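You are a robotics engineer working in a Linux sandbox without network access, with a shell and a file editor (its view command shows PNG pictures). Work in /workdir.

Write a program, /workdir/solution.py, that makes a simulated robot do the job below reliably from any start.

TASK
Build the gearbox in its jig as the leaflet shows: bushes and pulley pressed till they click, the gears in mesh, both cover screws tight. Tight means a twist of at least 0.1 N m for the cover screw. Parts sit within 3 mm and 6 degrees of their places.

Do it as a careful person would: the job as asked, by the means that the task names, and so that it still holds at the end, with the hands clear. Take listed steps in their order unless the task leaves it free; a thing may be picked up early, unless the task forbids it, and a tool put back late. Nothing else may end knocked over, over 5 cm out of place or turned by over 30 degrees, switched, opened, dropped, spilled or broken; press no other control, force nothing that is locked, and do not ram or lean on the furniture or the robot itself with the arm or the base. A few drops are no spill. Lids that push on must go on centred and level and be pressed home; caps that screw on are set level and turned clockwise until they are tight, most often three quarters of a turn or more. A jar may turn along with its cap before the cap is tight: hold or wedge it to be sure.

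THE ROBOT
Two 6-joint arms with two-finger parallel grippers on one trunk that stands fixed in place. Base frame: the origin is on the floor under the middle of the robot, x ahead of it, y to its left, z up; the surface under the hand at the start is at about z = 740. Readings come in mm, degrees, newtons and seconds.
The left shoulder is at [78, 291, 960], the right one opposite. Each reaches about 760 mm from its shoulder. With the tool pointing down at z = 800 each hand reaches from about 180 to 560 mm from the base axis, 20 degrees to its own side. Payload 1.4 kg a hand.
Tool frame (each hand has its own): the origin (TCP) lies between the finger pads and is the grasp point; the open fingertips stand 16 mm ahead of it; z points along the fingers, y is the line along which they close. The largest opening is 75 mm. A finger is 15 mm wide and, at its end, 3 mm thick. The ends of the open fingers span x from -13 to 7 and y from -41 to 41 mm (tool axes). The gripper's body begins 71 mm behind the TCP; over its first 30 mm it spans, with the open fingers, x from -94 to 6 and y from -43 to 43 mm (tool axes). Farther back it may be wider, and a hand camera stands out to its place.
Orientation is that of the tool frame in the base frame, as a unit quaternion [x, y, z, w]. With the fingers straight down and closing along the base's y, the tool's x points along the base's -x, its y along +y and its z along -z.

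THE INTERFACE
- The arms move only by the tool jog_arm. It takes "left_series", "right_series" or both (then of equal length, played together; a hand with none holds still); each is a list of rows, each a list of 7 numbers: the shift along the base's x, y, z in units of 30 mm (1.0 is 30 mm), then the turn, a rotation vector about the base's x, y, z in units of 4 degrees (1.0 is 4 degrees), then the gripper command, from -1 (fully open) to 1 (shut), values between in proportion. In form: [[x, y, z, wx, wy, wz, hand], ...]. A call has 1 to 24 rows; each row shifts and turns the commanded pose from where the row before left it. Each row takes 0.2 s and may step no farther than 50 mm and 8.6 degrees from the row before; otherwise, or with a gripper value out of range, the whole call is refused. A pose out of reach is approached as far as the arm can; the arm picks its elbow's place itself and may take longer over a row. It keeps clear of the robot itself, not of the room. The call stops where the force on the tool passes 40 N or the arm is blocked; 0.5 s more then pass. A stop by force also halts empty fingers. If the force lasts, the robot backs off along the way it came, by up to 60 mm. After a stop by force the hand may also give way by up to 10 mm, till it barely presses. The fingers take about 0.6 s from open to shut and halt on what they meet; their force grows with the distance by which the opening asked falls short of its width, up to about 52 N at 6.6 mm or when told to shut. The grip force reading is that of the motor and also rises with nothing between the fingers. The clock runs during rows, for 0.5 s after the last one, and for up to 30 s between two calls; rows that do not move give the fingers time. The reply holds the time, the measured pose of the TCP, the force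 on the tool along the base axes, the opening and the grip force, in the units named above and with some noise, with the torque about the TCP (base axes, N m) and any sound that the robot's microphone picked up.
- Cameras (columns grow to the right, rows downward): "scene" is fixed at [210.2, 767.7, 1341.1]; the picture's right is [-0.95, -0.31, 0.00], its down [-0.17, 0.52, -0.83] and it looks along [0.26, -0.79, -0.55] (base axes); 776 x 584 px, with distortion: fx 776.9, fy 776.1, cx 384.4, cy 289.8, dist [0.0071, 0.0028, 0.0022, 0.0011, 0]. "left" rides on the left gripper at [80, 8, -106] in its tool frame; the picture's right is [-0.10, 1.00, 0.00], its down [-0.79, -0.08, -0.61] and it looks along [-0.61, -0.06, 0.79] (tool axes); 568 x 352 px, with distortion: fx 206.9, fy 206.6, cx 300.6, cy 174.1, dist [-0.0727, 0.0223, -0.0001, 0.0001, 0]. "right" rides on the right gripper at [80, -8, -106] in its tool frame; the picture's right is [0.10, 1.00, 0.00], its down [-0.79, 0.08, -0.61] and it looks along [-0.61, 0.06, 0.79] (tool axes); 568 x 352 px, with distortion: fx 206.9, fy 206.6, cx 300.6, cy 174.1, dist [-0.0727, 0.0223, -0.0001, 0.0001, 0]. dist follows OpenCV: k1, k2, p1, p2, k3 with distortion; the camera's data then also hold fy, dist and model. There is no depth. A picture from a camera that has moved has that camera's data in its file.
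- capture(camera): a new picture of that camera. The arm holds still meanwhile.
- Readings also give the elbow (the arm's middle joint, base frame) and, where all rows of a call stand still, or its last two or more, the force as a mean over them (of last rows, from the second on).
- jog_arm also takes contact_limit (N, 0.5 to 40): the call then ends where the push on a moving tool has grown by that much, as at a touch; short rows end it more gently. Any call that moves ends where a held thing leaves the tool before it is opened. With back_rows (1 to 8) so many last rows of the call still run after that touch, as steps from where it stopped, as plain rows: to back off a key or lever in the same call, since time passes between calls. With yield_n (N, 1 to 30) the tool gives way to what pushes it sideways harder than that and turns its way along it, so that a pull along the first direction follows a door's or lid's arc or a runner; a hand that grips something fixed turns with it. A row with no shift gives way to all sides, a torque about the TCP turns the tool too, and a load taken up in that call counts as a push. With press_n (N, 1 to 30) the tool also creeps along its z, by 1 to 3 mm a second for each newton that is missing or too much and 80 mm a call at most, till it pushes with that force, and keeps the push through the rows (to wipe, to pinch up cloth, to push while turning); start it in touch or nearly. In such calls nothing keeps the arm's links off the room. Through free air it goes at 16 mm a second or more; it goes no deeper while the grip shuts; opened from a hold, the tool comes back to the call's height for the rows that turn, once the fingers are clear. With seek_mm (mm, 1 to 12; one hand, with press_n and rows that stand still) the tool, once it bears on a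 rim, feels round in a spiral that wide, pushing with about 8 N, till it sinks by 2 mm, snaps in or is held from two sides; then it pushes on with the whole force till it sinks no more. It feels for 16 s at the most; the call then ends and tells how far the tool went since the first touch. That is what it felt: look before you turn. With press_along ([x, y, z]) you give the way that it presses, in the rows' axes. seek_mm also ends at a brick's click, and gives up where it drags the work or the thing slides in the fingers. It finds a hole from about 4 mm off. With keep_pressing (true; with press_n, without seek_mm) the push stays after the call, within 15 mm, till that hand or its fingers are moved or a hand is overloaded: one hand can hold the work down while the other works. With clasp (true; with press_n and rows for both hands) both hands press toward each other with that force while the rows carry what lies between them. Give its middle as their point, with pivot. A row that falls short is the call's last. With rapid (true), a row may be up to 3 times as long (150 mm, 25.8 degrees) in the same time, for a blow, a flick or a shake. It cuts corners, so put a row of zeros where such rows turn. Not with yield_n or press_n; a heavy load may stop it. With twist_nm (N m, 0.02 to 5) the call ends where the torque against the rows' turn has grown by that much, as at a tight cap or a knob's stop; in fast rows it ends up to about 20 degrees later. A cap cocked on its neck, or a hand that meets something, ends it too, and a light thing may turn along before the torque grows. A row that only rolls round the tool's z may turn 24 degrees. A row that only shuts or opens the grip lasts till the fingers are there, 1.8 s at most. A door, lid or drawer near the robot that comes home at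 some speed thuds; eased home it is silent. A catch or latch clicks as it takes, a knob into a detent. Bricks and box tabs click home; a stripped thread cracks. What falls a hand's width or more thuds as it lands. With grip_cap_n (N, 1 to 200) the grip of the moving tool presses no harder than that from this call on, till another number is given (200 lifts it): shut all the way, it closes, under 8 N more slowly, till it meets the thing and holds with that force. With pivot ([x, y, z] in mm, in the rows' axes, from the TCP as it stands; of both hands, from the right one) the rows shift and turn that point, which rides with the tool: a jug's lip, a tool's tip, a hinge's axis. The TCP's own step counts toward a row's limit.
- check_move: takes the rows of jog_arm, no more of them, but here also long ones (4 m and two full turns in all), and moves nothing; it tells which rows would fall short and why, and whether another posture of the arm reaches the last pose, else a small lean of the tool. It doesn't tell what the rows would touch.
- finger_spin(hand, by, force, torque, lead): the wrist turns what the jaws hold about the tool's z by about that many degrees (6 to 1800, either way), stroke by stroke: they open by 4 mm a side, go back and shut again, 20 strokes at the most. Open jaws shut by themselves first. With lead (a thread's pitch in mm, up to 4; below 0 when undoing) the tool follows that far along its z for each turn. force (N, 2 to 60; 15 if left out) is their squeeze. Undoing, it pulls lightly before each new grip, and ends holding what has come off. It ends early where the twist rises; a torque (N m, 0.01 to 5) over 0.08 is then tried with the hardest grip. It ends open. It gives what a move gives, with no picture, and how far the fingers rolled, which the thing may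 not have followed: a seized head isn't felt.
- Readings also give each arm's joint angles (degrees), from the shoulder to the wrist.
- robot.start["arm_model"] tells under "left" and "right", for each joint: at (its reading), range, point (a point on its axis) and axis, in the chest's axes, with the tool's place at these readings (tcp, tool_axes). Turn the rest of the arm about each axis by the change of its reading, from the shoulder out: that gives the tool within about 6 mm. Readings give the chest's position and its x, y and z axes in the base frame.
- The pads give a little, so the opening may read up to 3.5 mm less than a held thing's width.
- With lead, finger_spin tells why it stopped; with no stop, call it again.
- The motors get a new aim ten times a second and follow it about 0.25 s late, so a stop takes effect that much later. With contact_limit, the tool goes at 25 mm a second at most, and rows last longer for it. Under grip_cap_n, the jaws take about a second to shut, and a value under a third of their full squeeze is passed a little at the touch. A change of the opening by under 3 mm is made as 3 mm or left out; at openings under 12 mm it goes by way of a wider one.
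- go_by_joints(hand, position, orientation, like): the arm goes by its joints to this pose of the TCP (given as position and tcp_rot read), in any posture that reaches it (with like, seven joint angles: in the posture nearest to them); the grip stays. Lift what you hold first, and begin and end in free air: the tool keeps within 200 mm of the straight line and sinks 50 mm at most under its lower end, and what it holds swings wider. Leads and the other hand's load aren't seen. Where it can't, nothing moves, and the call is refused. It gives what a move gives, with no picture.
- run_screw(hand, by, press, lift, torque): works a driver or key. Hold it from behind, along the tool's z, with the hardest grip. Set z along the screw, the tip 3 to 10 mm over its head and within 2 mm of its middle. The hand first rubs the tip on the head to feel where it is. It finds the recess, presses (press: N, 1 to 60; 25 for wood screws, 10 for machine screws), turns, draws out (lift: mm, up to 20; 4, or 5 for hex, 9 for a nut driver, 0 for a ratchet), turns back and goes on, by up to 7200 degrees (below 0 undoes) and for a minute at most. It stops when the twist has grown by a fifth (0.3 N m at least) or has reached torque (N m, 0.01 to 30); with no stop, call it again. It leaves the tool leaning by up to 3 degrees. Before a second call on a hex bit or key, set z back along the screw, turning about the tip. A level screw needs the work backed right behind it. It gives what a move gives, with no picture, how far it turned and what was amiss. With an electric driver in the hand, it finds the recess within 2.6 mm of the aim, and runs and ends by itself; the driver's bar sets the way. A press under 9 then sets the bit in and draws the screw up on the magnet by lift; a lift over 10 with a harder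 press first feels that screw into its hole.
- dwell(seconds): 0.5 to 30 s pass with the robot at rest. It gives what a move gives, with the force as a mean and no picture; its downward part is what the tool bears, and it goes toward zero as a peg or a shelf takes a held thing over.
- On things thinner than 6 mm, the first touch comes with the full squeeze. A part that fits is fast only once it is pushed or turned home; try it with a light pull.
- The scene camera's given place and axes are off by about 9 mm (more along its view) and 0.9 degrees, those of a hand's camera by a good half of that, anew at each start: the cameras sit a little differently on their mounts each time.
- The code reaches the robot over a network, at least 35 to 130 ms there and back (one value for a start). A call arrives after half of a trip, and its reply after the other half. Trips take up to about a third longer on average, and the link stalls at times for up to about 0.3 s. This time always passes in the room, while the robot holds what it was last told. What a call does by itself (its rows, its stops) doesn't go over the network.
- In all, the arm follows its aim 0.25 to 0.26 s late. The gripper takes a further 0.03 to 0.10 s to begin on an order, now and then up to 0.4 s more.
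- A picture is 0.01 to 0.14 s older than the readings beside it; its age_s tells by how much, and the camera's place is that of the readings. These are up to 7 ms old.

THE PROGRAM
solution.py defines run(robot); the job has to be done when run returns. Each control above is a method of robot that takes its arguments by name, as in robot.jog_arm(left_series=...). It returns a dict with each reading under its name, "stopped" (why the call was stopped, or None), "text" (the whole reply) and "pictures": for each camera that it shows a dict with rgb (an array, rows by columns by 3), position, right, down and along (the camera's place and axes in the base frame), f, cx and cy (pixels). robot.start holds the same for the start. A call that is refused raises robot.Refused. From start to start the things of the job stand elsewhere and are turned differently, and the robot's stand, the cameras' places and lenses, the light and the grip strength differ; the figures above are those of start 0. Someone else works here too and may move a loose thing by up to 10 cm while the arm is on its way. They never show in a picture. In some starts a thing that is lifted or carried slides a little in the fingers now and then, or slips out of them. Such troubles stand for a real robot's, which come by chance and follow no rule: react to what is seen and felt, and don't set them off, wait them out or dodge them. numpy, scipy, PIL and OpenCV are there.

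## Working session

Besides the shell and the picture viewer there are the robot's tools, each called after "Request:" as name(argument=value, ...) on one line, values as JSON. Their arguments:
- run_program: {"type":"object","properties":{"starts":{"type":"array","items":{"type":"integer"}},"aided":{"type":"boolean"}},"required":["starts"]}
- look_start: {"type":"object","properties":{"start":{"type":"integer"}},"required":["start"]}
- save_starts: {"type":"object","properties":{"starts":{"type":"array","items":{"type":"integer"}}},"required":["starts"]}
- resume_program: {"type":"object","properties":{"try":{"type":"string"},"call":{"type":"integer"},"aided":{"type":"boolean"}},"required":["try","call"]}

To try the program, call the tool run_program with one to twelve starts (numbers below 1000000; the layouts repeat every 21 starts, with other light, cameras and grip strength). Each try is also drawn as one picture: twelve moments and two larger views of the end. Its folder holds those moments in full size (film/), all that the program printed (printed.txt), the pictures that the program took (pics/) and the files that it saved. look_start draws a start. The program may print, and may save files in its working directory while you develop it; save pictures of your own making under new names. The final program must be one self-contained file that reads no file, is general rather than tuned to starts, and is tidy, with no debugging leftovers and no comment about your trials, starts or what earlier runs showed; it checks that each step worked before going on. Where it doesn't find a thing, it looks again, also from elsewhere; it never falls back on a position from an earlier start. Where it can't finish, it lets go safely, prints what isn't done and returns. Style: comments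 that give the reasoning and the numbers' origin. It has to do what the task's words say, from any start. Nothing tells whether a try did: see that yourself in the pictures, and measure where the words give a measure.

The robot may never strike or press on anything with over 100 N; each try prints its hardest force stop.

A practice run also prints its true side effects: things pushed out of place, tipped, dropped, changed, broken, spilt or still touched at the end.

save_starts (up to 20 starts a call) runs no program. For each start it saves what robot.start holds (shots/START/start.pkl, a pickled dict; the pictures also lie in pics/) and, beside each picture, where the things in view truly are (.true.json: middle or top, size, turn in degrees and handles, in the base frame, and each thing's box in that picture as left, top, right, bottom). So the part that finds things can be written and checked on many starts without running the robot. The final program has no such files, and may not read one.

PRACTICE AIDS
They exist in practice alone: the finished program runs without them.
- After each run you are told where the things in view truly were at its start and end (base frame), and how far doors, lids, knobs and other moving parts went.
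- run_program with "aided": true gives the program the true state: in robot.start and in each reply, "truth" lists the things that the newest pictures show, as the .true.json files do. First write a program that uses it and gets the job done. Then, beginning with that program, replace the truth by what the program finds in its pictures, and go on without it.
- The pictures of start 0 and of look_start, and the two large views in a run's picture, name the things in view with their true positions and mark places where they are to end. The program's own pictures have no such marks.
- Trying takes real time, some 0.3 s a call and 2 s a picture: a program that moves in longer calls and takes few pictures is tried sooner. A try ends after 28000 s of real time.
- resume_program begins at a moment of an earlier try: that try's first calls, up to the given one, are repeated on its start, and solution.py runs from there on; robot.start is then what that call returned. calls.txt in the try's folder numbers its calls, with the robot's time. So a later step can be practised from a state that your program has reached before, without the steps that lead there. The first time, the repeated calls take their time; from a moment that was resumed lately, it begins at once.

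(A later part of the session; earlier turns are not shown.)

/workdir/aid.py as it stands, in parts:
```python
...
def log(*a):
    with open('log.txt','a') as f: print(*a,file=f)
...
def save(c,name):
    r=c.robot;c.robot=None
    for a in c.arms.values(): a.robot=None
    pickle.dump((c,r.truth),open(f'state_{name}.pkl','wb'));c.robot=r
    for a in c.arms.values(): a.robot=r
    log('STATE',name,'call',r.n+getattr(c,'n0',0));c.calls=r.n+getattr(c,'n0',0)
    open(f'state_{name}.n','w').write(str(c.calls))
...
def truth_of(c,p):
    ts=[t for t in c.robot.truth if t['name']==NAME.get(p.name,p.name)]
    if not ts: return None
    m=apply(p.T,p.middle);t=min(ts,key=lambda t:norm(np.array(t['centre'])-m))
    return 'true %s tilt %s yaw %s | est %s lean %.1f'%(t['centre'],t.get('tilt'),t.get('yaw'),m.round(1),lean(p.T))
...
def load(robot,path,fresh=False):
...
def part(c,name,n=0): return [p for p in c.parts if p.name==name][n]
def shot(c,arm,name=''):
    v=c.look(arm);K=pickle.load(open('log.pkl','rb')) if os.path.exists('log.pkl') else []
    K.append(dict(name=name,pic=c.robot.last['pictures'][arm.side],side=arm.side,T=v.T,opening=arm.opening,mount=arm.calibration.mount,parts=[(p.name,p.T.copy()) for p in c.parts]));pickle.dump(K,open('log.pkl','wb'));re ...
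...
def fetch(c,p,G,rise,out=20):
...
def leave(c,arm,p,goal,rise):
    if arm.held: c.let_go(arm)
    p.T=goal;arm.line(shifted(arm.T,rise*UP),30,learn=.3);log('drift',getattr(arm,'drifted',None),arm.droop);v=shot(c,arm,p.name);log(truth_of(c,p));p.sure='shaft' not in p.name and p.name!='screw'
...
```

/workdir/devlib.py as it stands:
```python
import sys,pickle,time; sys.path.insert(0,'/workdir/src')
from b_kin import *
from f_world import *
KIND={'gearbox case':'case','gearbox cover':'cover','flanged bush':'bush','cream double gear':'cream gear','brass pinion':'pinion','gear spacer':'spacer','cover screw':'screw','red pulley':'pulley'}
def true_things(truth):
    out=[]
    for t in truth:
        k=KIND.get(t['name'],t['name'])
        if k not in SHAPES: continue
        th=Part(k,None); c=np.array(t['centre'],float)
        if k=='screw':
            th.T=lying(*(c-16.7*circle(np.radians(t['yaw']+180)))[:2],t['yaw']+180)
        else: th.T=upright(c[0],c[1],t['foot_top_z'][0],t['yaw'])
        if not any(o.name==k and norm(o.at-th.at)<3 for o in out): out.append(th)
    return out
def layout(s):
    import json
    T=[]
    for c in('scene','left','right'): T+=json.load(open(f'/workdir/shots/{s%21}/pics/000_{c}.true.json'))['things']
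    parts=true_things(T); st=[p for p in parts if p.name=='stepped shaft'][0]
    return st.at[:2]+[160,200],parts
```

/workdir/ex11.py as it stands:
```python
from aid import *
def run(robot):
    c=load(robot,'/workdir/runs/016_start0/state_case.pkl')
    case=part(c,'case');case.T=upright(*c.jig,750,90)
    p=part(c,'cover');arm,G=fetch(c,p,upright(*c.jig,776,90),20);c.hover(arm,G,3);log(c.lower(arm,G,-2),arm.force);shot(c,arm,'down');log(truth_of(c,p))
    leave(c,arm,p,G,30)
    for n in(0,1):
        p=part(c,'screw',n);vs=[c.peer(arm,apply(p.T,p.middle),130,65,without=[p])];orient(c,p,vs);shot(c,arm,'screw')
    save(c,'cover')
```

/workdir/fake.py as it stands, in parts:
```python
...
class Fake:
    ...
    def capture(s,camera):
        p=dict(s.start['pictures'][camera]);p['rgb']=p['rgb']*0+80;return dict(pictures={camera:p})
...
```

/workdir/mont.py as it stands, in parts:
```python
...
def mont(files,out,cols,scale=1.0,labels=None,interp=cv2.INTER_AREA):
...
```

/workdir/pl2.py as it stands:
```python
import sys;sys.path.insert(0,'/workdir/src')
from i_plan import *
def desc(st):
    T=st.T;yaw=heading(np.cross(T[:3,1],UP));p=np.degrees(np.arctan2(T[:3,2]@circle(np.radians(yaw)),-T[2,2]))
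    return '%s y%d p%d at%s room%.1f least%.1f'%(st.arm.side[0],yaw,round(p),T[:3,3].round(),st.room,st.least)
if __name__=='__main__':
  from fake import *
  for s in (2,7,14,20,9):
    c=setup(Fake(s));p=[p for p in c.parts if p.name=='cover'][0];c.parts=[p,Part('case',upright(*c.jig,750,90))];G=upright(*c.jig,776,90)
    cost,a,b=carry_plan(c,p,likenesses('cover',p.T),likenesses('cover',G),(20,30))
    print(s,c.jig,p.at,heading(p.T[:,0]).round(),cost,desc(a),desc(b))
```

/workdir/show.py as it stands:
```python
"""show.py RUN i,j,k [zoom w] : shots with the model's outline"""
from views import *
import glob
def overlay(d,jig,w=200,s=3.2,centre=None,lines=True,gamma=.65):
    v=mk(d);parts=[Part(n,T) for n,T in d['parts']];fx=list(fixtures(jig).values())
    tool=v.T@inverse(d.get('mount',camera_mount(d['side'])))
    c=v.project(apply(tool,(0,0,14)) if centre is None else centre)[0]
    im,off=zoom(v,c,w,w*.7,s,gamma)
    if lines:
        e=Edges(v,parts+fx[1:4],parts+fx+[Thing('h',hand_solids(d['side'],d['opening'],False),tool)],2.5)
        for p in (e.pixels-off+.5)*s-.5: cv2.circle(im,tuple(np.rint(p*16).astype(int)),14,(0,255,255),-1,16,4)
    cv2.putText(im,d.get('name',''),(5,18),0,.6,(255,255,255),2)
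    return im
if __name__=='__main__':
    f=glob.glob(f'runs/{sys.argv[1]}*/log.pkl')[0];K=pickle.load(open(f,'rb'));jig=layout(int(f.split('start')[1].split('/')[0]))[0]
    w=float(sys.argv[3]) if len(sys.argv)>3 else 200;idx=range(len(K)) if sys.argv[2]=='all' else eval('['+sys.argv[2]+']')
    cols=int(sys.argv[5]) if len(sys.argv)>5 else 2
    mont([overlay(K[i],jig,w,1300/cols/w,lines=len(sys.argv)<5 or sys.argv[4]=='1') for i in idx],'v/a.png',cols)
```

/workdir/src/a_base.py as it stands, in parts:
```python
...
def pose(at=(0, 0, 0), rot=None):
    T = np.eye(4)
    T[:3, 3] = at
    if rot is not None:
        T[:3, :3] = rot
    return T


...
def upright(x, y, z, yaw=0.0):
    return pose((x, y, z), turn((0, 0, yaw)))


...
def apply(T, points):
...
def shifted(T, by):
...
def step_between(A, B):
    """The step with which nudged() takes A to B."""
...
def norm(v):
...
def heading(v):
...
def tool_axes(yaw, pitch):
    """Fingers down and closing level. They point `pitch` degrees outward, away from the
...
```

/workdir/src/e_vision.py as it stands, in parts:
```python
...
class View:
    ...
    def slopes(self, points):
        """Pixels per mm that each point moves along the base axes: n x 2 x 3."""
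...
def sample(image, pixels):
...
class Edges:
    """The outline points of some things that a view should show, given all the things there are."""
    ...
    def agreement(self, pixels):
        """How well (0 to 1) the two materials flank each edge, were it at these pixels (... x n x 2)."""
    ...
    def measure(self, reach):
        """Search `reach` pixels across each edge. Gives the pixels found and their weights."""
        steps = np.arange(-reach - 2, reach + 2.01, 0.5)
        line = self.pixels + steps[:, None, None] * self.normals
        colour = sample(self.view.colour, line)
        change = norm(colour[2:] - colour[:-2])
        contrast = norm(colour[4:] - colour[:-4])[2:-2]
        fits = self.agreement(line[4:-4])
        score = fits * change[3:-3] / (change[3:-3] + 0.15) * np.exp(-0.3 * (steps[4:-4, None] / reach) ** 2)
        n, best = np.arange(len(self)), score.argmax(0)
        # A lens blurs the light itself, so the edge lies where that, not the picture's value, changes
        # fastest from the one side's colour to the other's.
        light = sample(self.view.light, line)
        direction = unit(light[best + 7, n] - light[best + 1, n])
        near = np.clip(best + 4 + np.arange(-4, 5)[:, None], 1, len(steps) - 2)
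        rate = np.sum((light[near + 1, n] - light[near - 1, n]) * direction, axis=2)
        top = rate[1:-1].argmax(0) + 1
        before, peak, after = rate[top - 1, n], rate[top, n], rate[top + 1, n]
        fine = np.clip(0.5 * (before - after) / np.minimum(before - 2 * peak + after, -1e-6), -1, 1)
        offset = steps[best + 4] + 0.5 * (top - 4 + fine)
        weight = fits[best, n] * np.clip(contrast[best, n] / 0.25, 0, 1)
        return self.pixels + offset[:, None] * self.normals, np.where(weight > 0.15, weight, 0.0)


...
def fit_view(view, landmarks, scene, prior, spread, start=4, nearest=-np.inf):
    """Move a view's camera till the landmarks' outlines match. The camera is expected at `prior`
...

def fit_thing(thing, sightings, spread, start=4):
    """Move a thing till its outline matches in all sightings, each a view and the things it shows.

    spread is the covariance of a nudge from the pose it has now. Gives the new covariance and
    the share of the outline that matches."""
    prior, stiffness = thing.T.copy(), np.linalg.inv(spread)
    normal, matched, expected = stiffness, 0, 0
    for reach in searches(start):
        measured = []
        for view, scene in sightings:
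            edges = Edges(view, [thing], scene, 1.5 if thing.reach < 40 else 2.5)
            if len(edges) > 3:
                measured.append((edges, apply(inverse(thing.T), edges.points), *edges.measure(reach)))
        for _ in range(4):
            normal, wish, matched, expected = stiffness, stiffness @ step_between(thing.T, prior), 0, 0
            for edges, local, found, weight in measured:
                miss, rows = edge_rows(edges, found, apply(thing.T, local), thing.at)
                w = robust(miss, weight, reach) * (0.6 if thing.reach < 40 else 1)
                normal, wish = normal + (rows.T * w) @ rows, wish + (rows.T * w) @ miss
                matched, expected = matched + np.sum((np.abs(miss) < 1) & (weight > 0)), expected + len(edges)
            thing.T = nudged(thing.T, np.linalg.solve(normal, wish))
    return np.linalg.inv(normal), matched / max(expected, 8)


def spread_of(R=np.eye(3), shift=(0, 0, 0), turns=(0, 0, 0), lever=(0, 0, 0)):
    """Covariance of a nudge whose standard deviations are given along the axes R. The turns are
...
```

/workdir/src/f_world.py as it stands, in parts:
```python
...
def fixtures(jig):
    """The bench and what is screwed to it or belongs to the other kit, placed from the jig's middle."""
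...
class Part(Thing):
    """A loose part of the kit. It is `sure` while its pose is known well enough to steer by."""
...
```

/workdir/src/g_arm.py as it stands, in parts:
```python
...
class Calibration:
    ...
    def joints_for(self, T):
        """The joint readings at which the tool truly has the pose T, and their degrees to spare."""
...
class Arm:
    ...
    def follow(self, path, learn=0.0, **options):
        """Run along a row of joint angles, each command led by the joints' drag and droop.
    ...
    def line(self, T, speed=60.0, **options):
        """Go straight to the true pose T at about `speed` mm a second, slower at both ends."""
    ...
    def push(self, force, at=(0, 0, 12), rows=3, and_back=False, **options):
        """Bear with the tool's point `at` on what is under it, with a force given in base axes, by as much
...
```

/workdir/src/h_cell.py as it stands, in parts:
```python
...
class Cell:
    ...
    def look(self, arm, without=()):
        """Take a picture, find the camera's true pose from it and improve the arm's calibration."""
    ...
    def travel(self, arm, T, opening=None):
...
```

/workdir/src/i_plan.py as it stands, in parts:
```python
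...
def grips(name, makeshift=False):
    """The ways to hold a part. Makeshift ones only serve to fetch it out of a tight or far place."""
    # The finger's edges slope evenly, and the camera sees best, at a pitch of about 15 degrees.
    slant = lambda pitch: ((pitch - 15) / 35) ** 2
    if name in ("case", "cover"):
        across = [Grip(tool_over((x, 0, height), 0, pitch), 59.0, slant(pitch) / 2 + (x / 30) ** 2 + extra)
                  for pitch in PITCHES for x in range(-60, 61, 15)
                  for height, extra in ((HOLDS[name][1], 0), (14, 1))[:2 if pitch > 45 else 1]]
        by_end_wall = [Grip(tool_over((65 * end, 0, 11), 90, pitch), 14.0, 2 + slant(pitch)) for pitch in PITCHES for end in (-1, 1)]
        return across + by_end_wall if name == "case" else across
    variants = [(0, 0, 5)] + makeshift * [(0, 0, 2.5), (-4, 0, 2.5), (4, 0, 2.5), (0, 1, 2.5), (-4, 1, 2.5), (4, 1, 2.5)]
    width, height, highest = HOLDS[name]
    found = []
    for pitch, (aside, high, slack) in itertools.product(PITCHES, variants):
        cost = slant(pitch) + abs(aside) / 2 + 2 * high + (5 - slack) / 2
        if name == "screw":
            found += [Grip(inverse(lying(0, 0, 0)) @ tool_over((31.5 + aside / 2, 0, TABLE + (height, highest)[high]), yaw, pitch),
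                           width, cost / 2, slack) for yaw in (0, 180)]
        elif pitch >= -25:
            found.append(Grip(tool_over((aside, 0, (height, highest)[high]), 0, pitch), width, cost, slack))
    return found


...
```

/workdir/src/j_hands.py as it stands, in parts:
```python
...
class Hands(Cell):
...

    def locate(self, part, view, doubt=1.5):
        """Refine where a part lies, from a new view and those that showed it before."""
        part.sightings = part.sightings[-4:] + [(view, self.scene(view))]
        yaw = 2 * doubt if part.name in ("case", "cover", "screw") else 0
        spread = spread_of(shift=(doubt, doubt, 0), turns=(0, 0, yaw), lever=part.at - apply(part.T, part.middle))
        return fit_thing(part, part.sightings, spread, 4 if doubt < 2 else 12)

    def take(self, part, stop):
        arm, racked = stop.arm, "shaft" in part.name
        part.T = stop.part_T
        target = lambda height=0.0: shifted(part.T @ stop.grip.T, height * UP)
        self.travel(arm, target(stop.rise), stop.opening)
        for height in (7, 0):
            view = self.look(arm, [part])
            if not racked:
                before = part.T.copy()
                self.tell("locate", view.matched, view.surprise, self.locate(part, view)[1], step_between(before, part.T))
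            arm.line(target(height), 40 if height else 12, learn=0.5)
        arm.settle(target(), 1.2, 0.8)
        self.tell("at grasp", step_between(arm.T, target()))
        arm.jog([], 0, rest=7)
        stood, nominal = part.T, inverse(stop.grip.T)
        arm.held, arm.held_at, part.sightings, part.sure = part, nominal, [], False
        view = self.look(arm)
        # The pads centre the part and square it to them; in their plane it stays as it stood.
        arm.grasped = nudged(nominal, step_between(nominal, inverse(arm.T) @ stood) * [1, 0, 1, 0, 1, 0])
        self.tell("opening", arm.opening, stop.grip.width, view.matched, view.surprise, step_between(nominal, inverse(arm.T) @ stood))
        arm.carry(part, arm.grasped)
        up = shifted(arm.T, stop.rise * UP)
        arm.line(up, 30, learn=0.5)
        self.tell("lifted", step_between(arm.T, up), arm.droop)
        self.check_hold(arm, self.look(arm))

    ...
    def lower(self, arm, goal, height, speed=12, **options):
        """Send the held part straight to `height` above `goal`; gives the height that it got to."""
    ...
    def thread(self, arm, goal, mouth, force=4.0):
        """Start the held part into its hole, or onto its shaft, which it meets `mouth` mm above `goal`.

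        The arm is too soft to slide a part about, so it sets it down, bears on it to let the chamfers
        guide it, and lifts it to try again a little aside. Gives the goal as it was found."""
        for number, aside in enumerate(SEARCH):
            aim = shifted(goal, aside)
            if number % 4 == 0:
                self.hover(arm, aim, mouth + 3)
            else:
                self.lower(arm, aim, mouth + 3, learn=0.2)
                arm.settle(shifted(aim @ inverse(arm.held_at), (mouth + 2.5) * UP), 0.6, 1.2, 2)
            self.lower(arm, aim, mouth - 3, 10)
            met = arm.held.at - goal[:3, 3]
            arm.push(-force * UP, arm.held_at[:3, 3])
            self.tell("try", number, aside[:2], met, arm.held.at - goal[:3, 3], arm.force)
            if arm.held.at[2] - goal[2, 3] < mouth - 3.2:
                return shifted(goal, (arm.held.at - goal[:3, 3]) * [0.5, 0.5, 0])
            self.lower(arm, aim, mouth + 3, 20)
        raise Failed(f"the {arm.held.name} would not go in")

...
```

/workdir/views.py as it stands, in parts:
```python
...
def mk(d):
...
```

View /workdir/v/a.png

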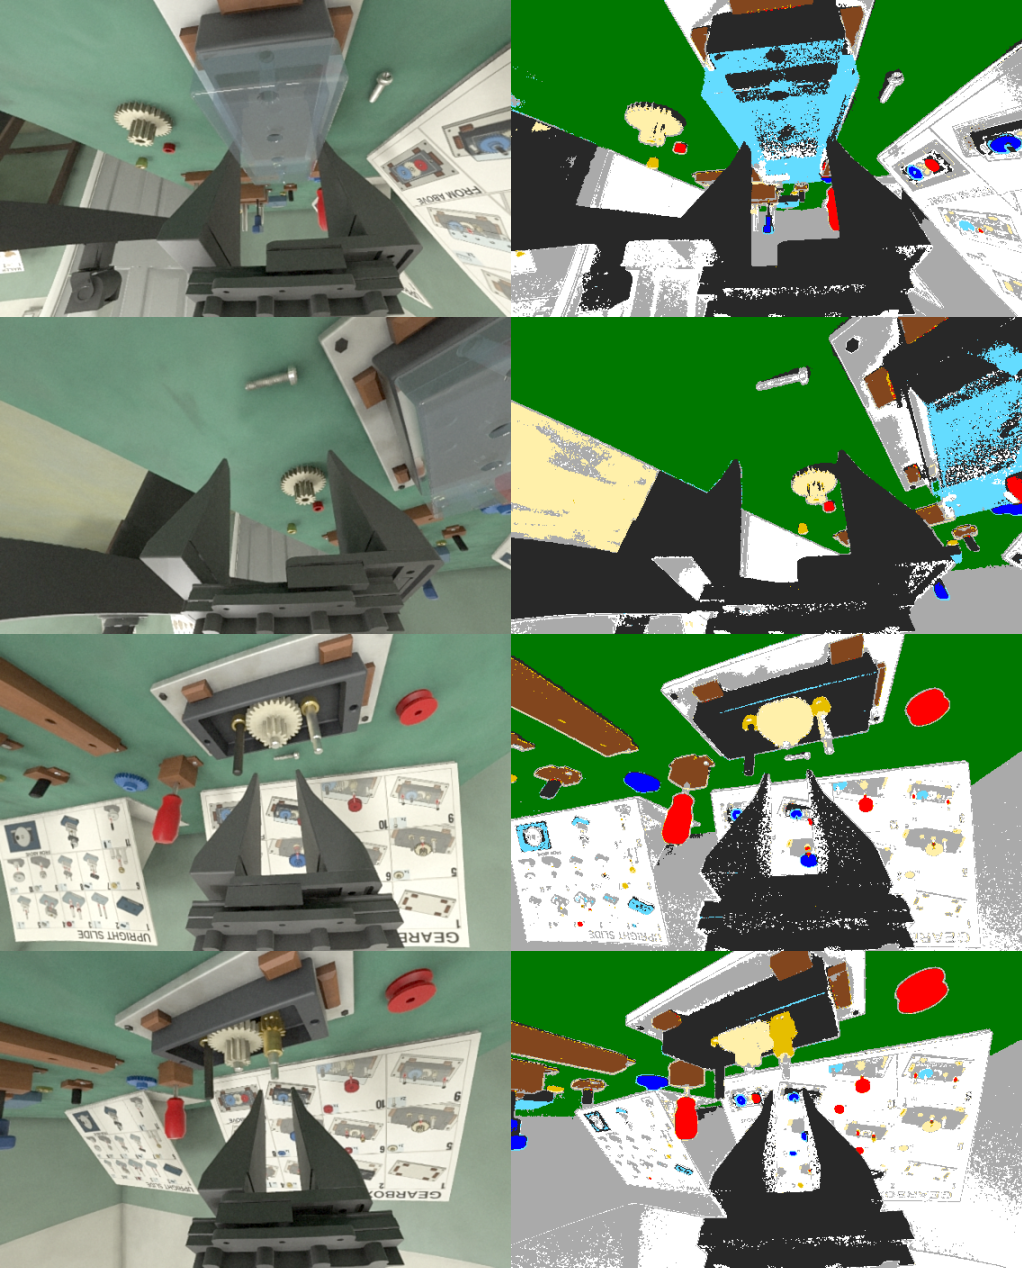

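```bash
cd /workdir && cat solution.py && ls runs | tail -3
python - <<'E'
from show import *
K=pickle.load(open('runs/022_start0/log.pkl','rb'));jig=np.array([540,40]);ims=[]
for i,n in((2,0),(3,1)):
    d=K[i];v=mk(d);parts=[Part(a,T) for a,T in d['parts']];p=[q for q in parts if q.name=='screw'][n];sc=list(fixtures(jig).values())+parts
    T0=p.T.copy();r=fit_thing(p,[(v,sc)],spread_of(shift=(2.5,2.5,0),turns=(0,0,5),lever=p.at-apply(p.T,p.middle)),7);print(r[1],step_between(T0,p.T),apply(p.T,p.middle))
    d['parts']=[(q.name,q.T) for q in parts]
    ims.append(overlay(d,jig,90,7,centre=apply(p.T,(0,0,17))))
mont(ims,'v/a.png',2)
E
```

```text
import sys; sys.path.insert(0,'/workdir')
from ex11 import run
020_start0
021_start0
022_start0
0.46153846153846156 [ 0.72  0.42 -0.   -0.   -0.   -1.88] [456.4  132.07 743.65]
0.5714285714285714 [ 1.53 -0.68  0.    0.    0.    1.34] [627.73  34.01 743.65]
```

View /workdir/v/a.png

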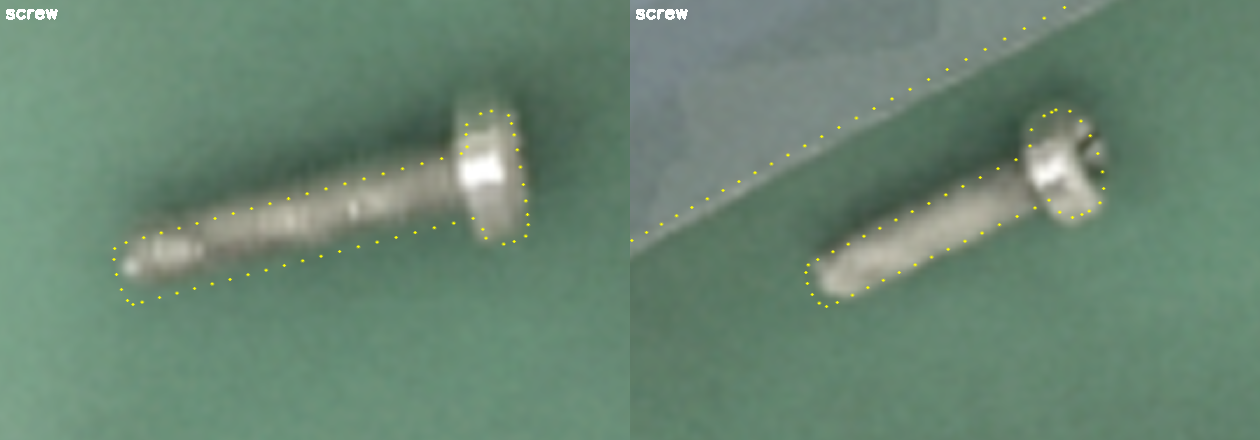

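```bash
cd /workdir && python - <<'E'
p='src/i_plan.py';s=open(p).read()
s=s.replace('''        if name == "screw":
            found +=''','''        if name == "screw":
            # Standing a screw up adds 85 degrees to the pitch, so it is best taken at -30.
            cost += 0 if makeshift else ((pitch + 30) / 12) ** 2 - slant(pitch)
            found +=''')
open(p,'w').write(s)
p='src/e_vision.py';s=open(p).read()
s=s.replace('''        light = sample(self.view.light, line)
''','''        light = sample(self.view.light, line)
        # Round steel fades into the bench that it mirrors, so there only the hue marks the edge.
        mirroring = (np.sort(self.sides, axis=1) == (GREEN, STEEL)).all(1)
        light[:, mirroring] /= np.maximum(light[:, mirroring].sum(2, keepdims=True), 1e-3)
''')
open(p,'w').write(s)
E
python - <<'E'
from show import *
K=pickle.load(open('runs/022_start0/log.pkl','rb'));jig=np.array([540,40]);ims=[]
for i,n in((2,0),(3,1)):
    d=K[i];v=mk(d);parts=[Part(a,T) for a,T in d['parts']];p=[q for q in parts if q.name=='screw'][n];sc=list(fixtures(jig).values())+parts
    T0=v.T.copy();print(fit_view(v,[t for t in sc if t.name in('jig','rack','holder','case')],lambda:sc,T0,spread_of(shift=(2,2,2),turns=(.4,.4,.4)),4)[2:],step_between(T0,v.T));d['T']=v.T
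    T0=p.T.copy();r=fit_thing(p,[(v,sc)],spread_of(shift=(2.5,2.5,0),turns=(0,0,5),lever=p.at-apply(p.T,p.middle)),7);print(r[1],step_between(T0,p.T),apply(p.T,p.middle))
    d['parts']=[(q.name,q.T) for q in parts]
    ims.append(overlay(d,jig,90,7,centre=apply(p.T,(0,0,17))))
mont(ims,'v/b.png',2)
E
cat > ex12.py <<'E'
from aid import *
def run(robot):
    c=load(robot,'/workdir/runs/022_start0/state_cover.pkl');part(c,'cover').sure=False
    p=part(c,'screw',0);p.sightings=[]
    arm,G=fetch(c,p,upright(c.jig[0],c.jig[1]+65,786),22);shot(c,arm,'over');log(truth_of(c,p))
    c.goal=G;c.arm=arm.side;save(c,'screw_over')
    g=c.thread(arm,G,13,2);shot(c,arm,'in');log(truth_of(c,p));log(c.lower(arm,g,0),arm.force);shot(c,arm,'down');log(truth_of(c,p))
    leave(c,arm,p,shifted(G,-10*UP),20)
    save(c,'screw_in')
E
sed -i 's/from ex[0-9]* import/from ex12 import/' solution.py
```

```text
(325, 428) [-0.04  0.09  1.48  0.21 -0.03 -0.  ]
0.7920792079207921 [ 1.67  1.69  0.   -0.   -0.   -4.25] [457.08 132.72 743.65]
(51, 61) [-0.5   0.38  0.45 -0.03  0.05  0.12]
0.5454545454545454 [ 0.51  0.62 -0.    0.    0.    1.36] [626.71  35.3  743.65]
```

Request:
resume_program(try="022_start0", call=78, aided=true)

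```text
start 0: the program ran to its end; ended at 184 s after 51 calls; force stops 0; side effects: none; picture: runs/023_start0/film.png
truly, at the start (base frame, mm): gearbox case middle [391.0, 157.0, 753.0], turned -94.0 degrees; stepped shaft middle [380.0, -160.0, 774.0], turned -90.0 degrees; short shaft middle [415.0, -160.0, 767.0], turned -90.0 degrees; black shaft middle [450.0, -160.0, 777.0], turned -90.0 degrees; brass pinion middle [394.0, -211.0, 753.0], turned 7.0 degrees; cream double gear middle [415.0, 25.0, 753.0], turned 174.0 degrees; gear spacer middle [403.0, -34.0, 744.0], turned 98.0 degrees; blue gear middle [612.0, -216.0, 748.0], turned -130.0 degrees; gearbox cover middle [556.0, 287.0, 751.0], turned 40.0 degrees; flanged bush middle [338.0, -68.0, 747.0], turned -143.0 degrees; flanged bush middle [347.0, 279.0, 747.0], turned 52.0 degrees; flanged bush middle [534.0, -105.0, 747.0], turned -109.0 degrees; cover screw middle [457.0, 132.0, 744.0], turned 156.0 degrees; cover screw middle [626.0, 36.0, 744.0], turned -154.0 degrees; red pulley middle [584.0, 177.0, 747.0], turned 82.0 degrees; long socket screw middle [384.0, -272.0, 806.0], turned -90.0 degrees
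truly, at the end (base frame, mm): gearbox case middle [540.0, 40.0, 763.0], turned -90.0 degrees; stepped shaft middle [380.0, -160.0, 774.0], turned -90.0 degrees; short shaft middle [415.0, -160.0, 767.0], turned -90.0 degrees; black shaft middle [450.0, -160.0, 777.0], turned -90.0 degrees; brass pinion middle [394.0, -211.0, 753.0], turned 7.0 degrees; cream double gear middle [415.0, 25.0, 753.0], turned 174.0 degrees; gear spacer middle [403.0, -34.0, 744.0], turned 98.0 degrees; blue gear middle [612.0, -216.0, 748.0], turned -130.0 degrees; gearbox cover middle [535.0, 42.0, 787.0], turned -86.0 degrees; flanged bush middle [338.0, -68.0, 747.0], turned -143.0 degrees; flanged bush middle [347.0, 279.0, 747.0], turned 52.0 degrees; flanged bush middle [534.0, -105.0, 747.0], turned -109.0 degrees; cover screw middle [532.0, 106.0, 793.0], turned 144.0 degrees; cover screw middle [626.0, 36.0, 744.0], turned -154.0 degrees; red pulley middle [584.0, 177.0, 747.0], turned 82.0 degrees; long socket screw middle [384.0, -272.0, 806.0], turned -90.0 degrees
```

```bash
cd /workdir; cat runs/023_start0/log.txt | cut -c1-200; python show.py 023 all 200 1 2
```

```text
===== screw l y-20 p15 at[468. 128. 758.] room6.2 least0.2 l y0 p15 at[360. 175. 758.] room6.2 least0.3 False
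locate 496 [ 0.23  0.25  0.56 -0.03 -0.13  0.09] 0.7529411764705882 [ 2.24  1.19  0.    0.   -0.   -2.72]
locate 489 [-0.09  0.15  0.38 -0.04 -0.07  0.11] 0.6949152542372882 [ 0.34  0.07  0.    0.    0.   -0.86]
at grasp [-0.4   0.3   0.13 -0.14  0.01  0.01]
opening 9.3 9.6 487 [-0.34 -0.25  0.06  0.02 -0.06 -0.04] [ 1.06  0.3  -0.74  0.12  0.24 -0.04]
lifted [-1.27  0.19  0.78 -0.01 -0.11 -0.02] [ 0.05 -0.35  0.06  0.03 -0.06  0.09]
in hand screw 0.78 [ 0.18  0.03 -0.02  0.    0.08  0.01] cam 531 [-0.24 -0.07  0.21  0.   -0.07 -0.05]
true [458.0, 132.0, 763.0] tilt 84 yaw 88.0 | est [458.9 132.  763.2] lean 85.1
in hand screw 0.78 [ 0.52 -0.08  0.25 -0.01  0.04 -0.05] cam 385 [-0.41  0.24 -0.04 -0.05  0.01  0.03]
in hand screw 0.53 [ 0.14 -0.17  0.   -0.01  0.1  -0.09] cam 366 [-0.75 -0.43  0.16 -0.06  0.05 -0.04]
hover [ 0.38 -0.23  0.16 -0.   -0.06  0.  ]
drift None [ 0.1  -0.22 -0.07  0.09 -0.04 -0.01]
true [344.0, 177.0, 744.0] tilt 84 yaw 111.0 | est [346.6 175.  743.7] lean 85.0
===== screw l y0 p-25 at[363. 175. 758.] room5.8 least0.6 l y-19 p60 at[528. 109. 820.] room12.9 least0.3 True
locate 220 [ 0.1   0.9  -0.16 -0.   -0.01  0.15] 0.5875 [ 0.6   1.53  0.   -0.    0.    0.45]
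locate 212 [-0.1  -0.32  0.01 -0.05 -0.1  -0.07] 0.5588235294117647 [-0.41  0.24  0.    0.    0.   -0.32]
at grasp [ 0.65  0.14  0.49 -0.02 -0.21  0.01]
opening 9.3 9.6 164 [ 0.03  0.18  0.16  0.04 -0.03 -0.05] [-0.69 -0.49 -0.58  0.09 -0.2  -0.14]
lifted [-0.57 -0.68  0.13 -0.01  0.15 -0.1 ] [-0.02 -0.28  0.17 -0.09 -0.09  0.06]
in hand screw 0.54 [ 0.14 -0.48  0.02  0.09  0.04 -0.11] cam 230 [-0.    0.24 -0.2  -0.05 -0.03 -0.04]
true [344.0, 178.0, 763.0] tilt 84 yaw 113.0 | est [347.3 177.6 763.3] lean 84.9
in hand screw 0.37 [ 0.06 -0.19 -0.    0.04  0.01 -0.05] cam 501 [ 0.23  0.21  0.84 -0.1  -0.2  -0.07]
true [539.0, 106.0, 821.0] tilt 2 yaw 145.0 | est [538.9 106.5 824.7] lean 0.3
STATE screw_over call 115
in hand screw 0.37 [-0.02 -0.14 -0.04  0.03  0.   -0.04] cam 526 [ 0.25  0.3   0.22  0.06 -0.13 -0.05]
hover [ 0.08 -1.37  0.89 -0.19 -0.15 -0.16]
try 0 [0. 0.] [-1.54 -0.42 10.52] [-10.45   2.87  -3.28] [ 1.1 -1.   0.2]
true [530.0, 107.0, 796.0] tilt 2 yaw 144.0 | est [529.8 107.5 799.8] lean 2.5
-2.15759631083813 [-1.   0.3  2.2]
true [532.0, 107.0, 797.0] tilt 2 yaw 144.0 | est [531.7 107.  801. ] lean 0.5
drift None [-0.12 -0.3   0.06  0.04 -0.07  0.13]
true [532.0, 106.0, 793.0] tilt 0 yaw 144.0 | est [540.  105.  792.6] lean 0.0
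STATE screw_in call 129
```

View /workdir/v/a.png

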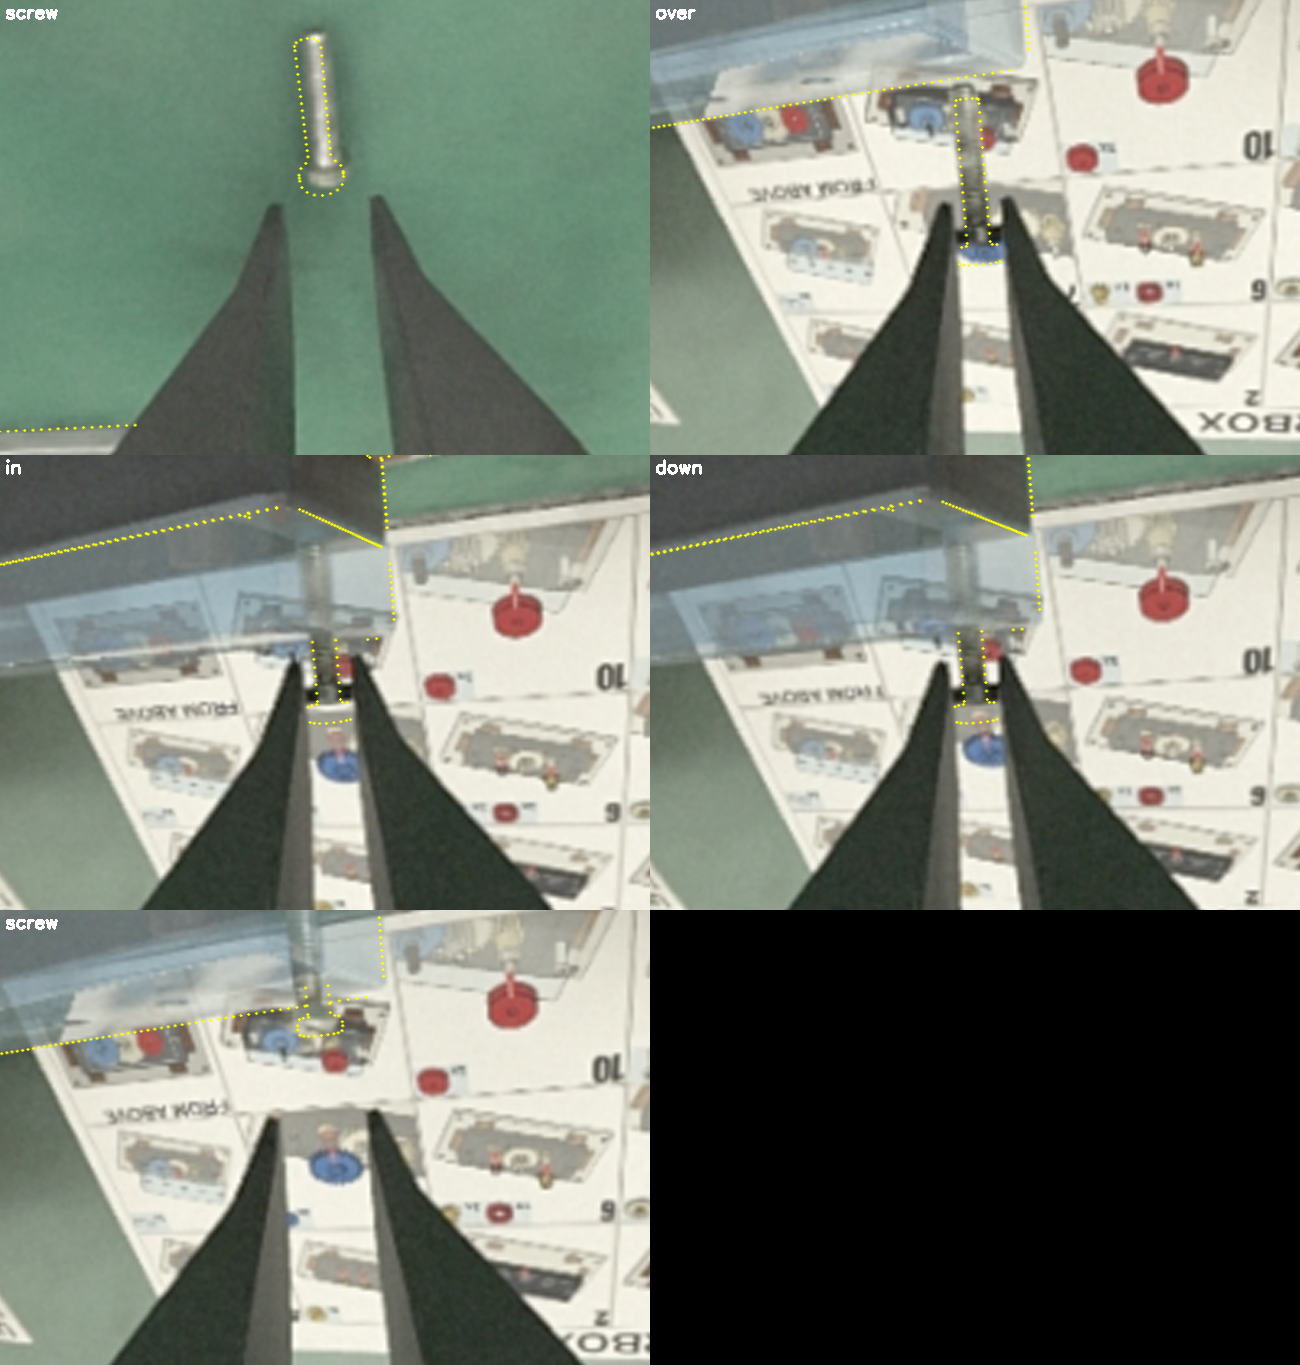

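```bash
cd /workdir
python - <<'E'
p='src/e_vision.py';s=open(p).read()
s=s.replace('''def fit_thing(thing''','''def seek_thing(thing, sightings, radius, yaws=(0,)):
    """Slide a thing over the level, by up to `radius` mm, and turn it by one of `yaws`, to where its
    outline is best flanked by the right colours."""
    steps = np.linspace(-radius, radius, 2 * int(np.ceil(radius / 0.8)) + 1)
    shifts = np.array([(x, y, 0) for x in steps for y in steps if np.hypot(x, y) <= 1.05 * radius])
    start, middle, best = thing.T, apply(thing.T, thing.middle), -1
    for yaw in yaws:
        thing.T = upright(*middle, yaw) @ shifted(start, -middle)
        score = -1e-3 * norm(shifts)
        for view, scene in sightings:
            edges = Edges(view, [thing], scene, 1.5 if thing.reach < 40 else 5)
            if len(edges) > 3:
                score += edges.agreement(edges.pixels + np.einsum("nij,kj->kni", view.slopes(edges.points), shifts)).sum(1)
        if score.max() > best:
            best, found = score.max(), shifted(thing.T, shifts[score.argmax()])
    thing.T = found


def fit_thing(thing''')
open(p,'w').write(s)
p='src/j_hands.py';s=open(p).read()
a=s.index('    def locate');b=s.index('    def take')
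s=s[:a]+'''    def locate(self, part, view, doubt=0.0):
        """Refine where a part lies, from a new view; with a `doubt` in mm, search that far first.
        Gives the share of its outline that matches."""
        part.sightings = (part.sightings[-3:] if not doubt else []) + [(view, self.scene(view))]
        oblong = part.name in ("case", "cover", "screw")
        if doubt:
            seek_thing(part, part.sightings, doubt, oblong * np.arange(-3, 4) * 150 / part.reach / 3 if oblong else (0,))
        spread = spread_of(shift=(1.5, 1.5, 0), turns=(0, 0, 3 * oblong), lever=part.at - apply(part.T, part.middle))
        return fit_thing(part, part.sightings, spread)[1]

'''+s[b:]
s=s.replace("self.locate(part, view)[1], step","self.locate(part, view, 6 if height else 0), step")
s=s.replace('''            self.lower(arm, aim, mouth - 3, 10)
            met = arm.held.at - goal[:3, 3]
            arm.push(-force * UP, arm.held_at[:3, 3])
''','''            met = self.lower(arm, aim, mouth - 4.5, 10)
            if met > mouth - 3.2:
                arm.push(-force * UP, arm.held_at[:3, 3])
''')
open(p,'w').write(s)
E
cat > ex12.py <<'E'
from aid import *
def tip_at(point,yaw,pitch):
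    R=tool_axes(yaw,pitch);return pose(np.array(point)+3*UP-R@np.array([4,0,13]),R)
def run(robot):
    c=load(robot,'/workdir/runs/022_start0/state_cover.pkl');part(c,'cover').sure=False
    p=part(c,'screw',0);p.sightings=[]
    arm,G=fetch(c,p,upright(c.jig[0],c.jig[1]+65,786),22);log(truth_of(c,p))
    g=c.thread(arm,G,13,2);log(c.lower(arm,g,0),arm.force)
    leave(c,arm,p,shifted(G,-10*UP),20);log(truth_of(c,part(c,'cover')))
    save(c,'screw_in')
    S=G[:3,3]*[1,1,0];y0=heading(S-BASES[arm.side]);pitch=25
    yaws=np.linspace(y0+60,y0-60,17)
    log([round(arm.calibration.joints_for(tip_at(S+800*UP,y,pitch))[1]) for y in yaws])
    c.travel(arm,tip_at(S+820*UP,yaws[0],pitch),18);c.look(arm)
    for k in range(36):
        h=max(804-k*.27,799.8)
        T=tip_at(S+h*UP,yaws[0],pitch);arm.line(T,20,learn=.3 if k==0 else 0);miss=step_between(T,arm.T)[:3]
        arm.jog([],0,rest=4,grip_cap_n=200 if k>=40 else 25);o=arm.opening;t0=arm.torque.copy()
        path=[arm.calibration.joints_for(tip_at(S+(h-1.5)*UP,y,pitch))[0] for y in yaws]
        arm.follow(path);e=step_between(tip_at(S+h*UP,yaws[-1],pitch),arm.T);t1=arm.torque.copy();f=arm.force.copy()
        arm.jog([],18,rest=3)
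        tr=''
        if k<4 or k%3==0 or k>22: (shot if k in(0,15,35) else lambda c,a:c.robot.capture(camera=a.side))(c,arm);tr=truth_of(c,p).split('|')[0]
        log(k,miss,o,e,t0[2],t1[2],arm.torque[2],f,tr)
        arm.follow([arm.calibration.joints_for(tip_at(S+(h+1)*UP,y,pitch))[0] for y in yaws[::-1]])
    arm.line(shifted(arm.T,20*UP));shot(c,arm);log(truth_of(c,p),truth_of(c,part(c,'cover')))
E
```

```text
(no output)
```

Request:
resume_program(try="022_start0", call=78, aided=true)

```text
start 0: the program ran to its end; ended at 645 s after 254 calls; force stops 1, the hardest at 40 N; side effects: none; picture: runs/024_start0/film.png
truly, at the start (base frame, mm): gearbox case middle [391.0, 157.0, 753.0], turned -94.0 degrees; stepped shaft middle [380.0, -160.0, 774.0], turned -90.0 degrees; short shaft middle [415.0, -160.0, 767.0], turned -90.0 degrees; black shaft middle [450.0, -160.0, 777.0], turned -90.0 degrees; brass pinion middle [394.0, -211.0, 753.0], turned 7.0 degrees; cream double gear middle [415.0, 25.0, 753.0], turned 174.0 degrees; gear spacer middle [403.0, -34.0, 744.0], turned 98.0 degrees; blue gear middle [612.0, -216.0, 748.0], turned -130.0 degrees; gearbox cover middle [556.0, 287.0, 751.0], turned 40.0 degrees; flanged bush middle [338.0, -68.0, 747.0], turned -143.0 degrees; flanged bush middle [347.0, 279.0, 747.0], turned 52.0 degrees; flanged bush middle [534.0, -105.0, 747.0], turned -109.0 degrees; cover screw middle [457.0, 132.0, 744.0], turned 156.0 degrees; cover screw middle [626.0, 36.0, 744.0], turned -154.0 degrees; red pulley middle [584.0, 177.0, 747.0], turned 82.0 degrees; long socket screw middle [384.0, -272.0, 806.0], turned -90.0 degrees
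truly, at the end (base frame, mm): gearbox case middle [540.0, 40.0, 763.0], turned -90.0 degrees; stepped shaft middle [380.0, -160.0, 774.0], turned -90.0 degrees; short shaft middle [415.0, -160.0, 767.0], turned -90.0 degrees; black shaft middle [450.0, -160.0, 777.0], turned -90.0 degrees; brass pinion middle [394.0, -211.0, 753.0], turned 7.0 degrees; cream double gear middle [415.0, 25.0, 753.0], turned 174.0 degrees; gear spacer middle [403.0, -34.0, 744.0], turned 98.0 degrees; blue gear middle [612.0, -216.0, 748.0], turned -130.0 degrees; gearbox cover middle [541.0, 40.0, 787.0], turned -90.0 degrees; flanged bush middle [338.0, -68.0, 747.0], turned -143.0 degrees; flanged bush middle [347.0, 279.0, 747.0], turned 52.0 degrees; flanged bush middle [534.0, -105.0, 747.0], turned -109.0 degrees; cover screw middle [540.0, 105.0, 786.0], turned 4.0 degrees; cover screw middle [626.0, 36.0, 744.0], turned -154.0 degrees; red pulley middle [584.0, 177.0, 747.0], turned 82.0 degrees; red cross screwdriver middle [599.0, -110.0, 797.0], turned -90.0 degrees
```

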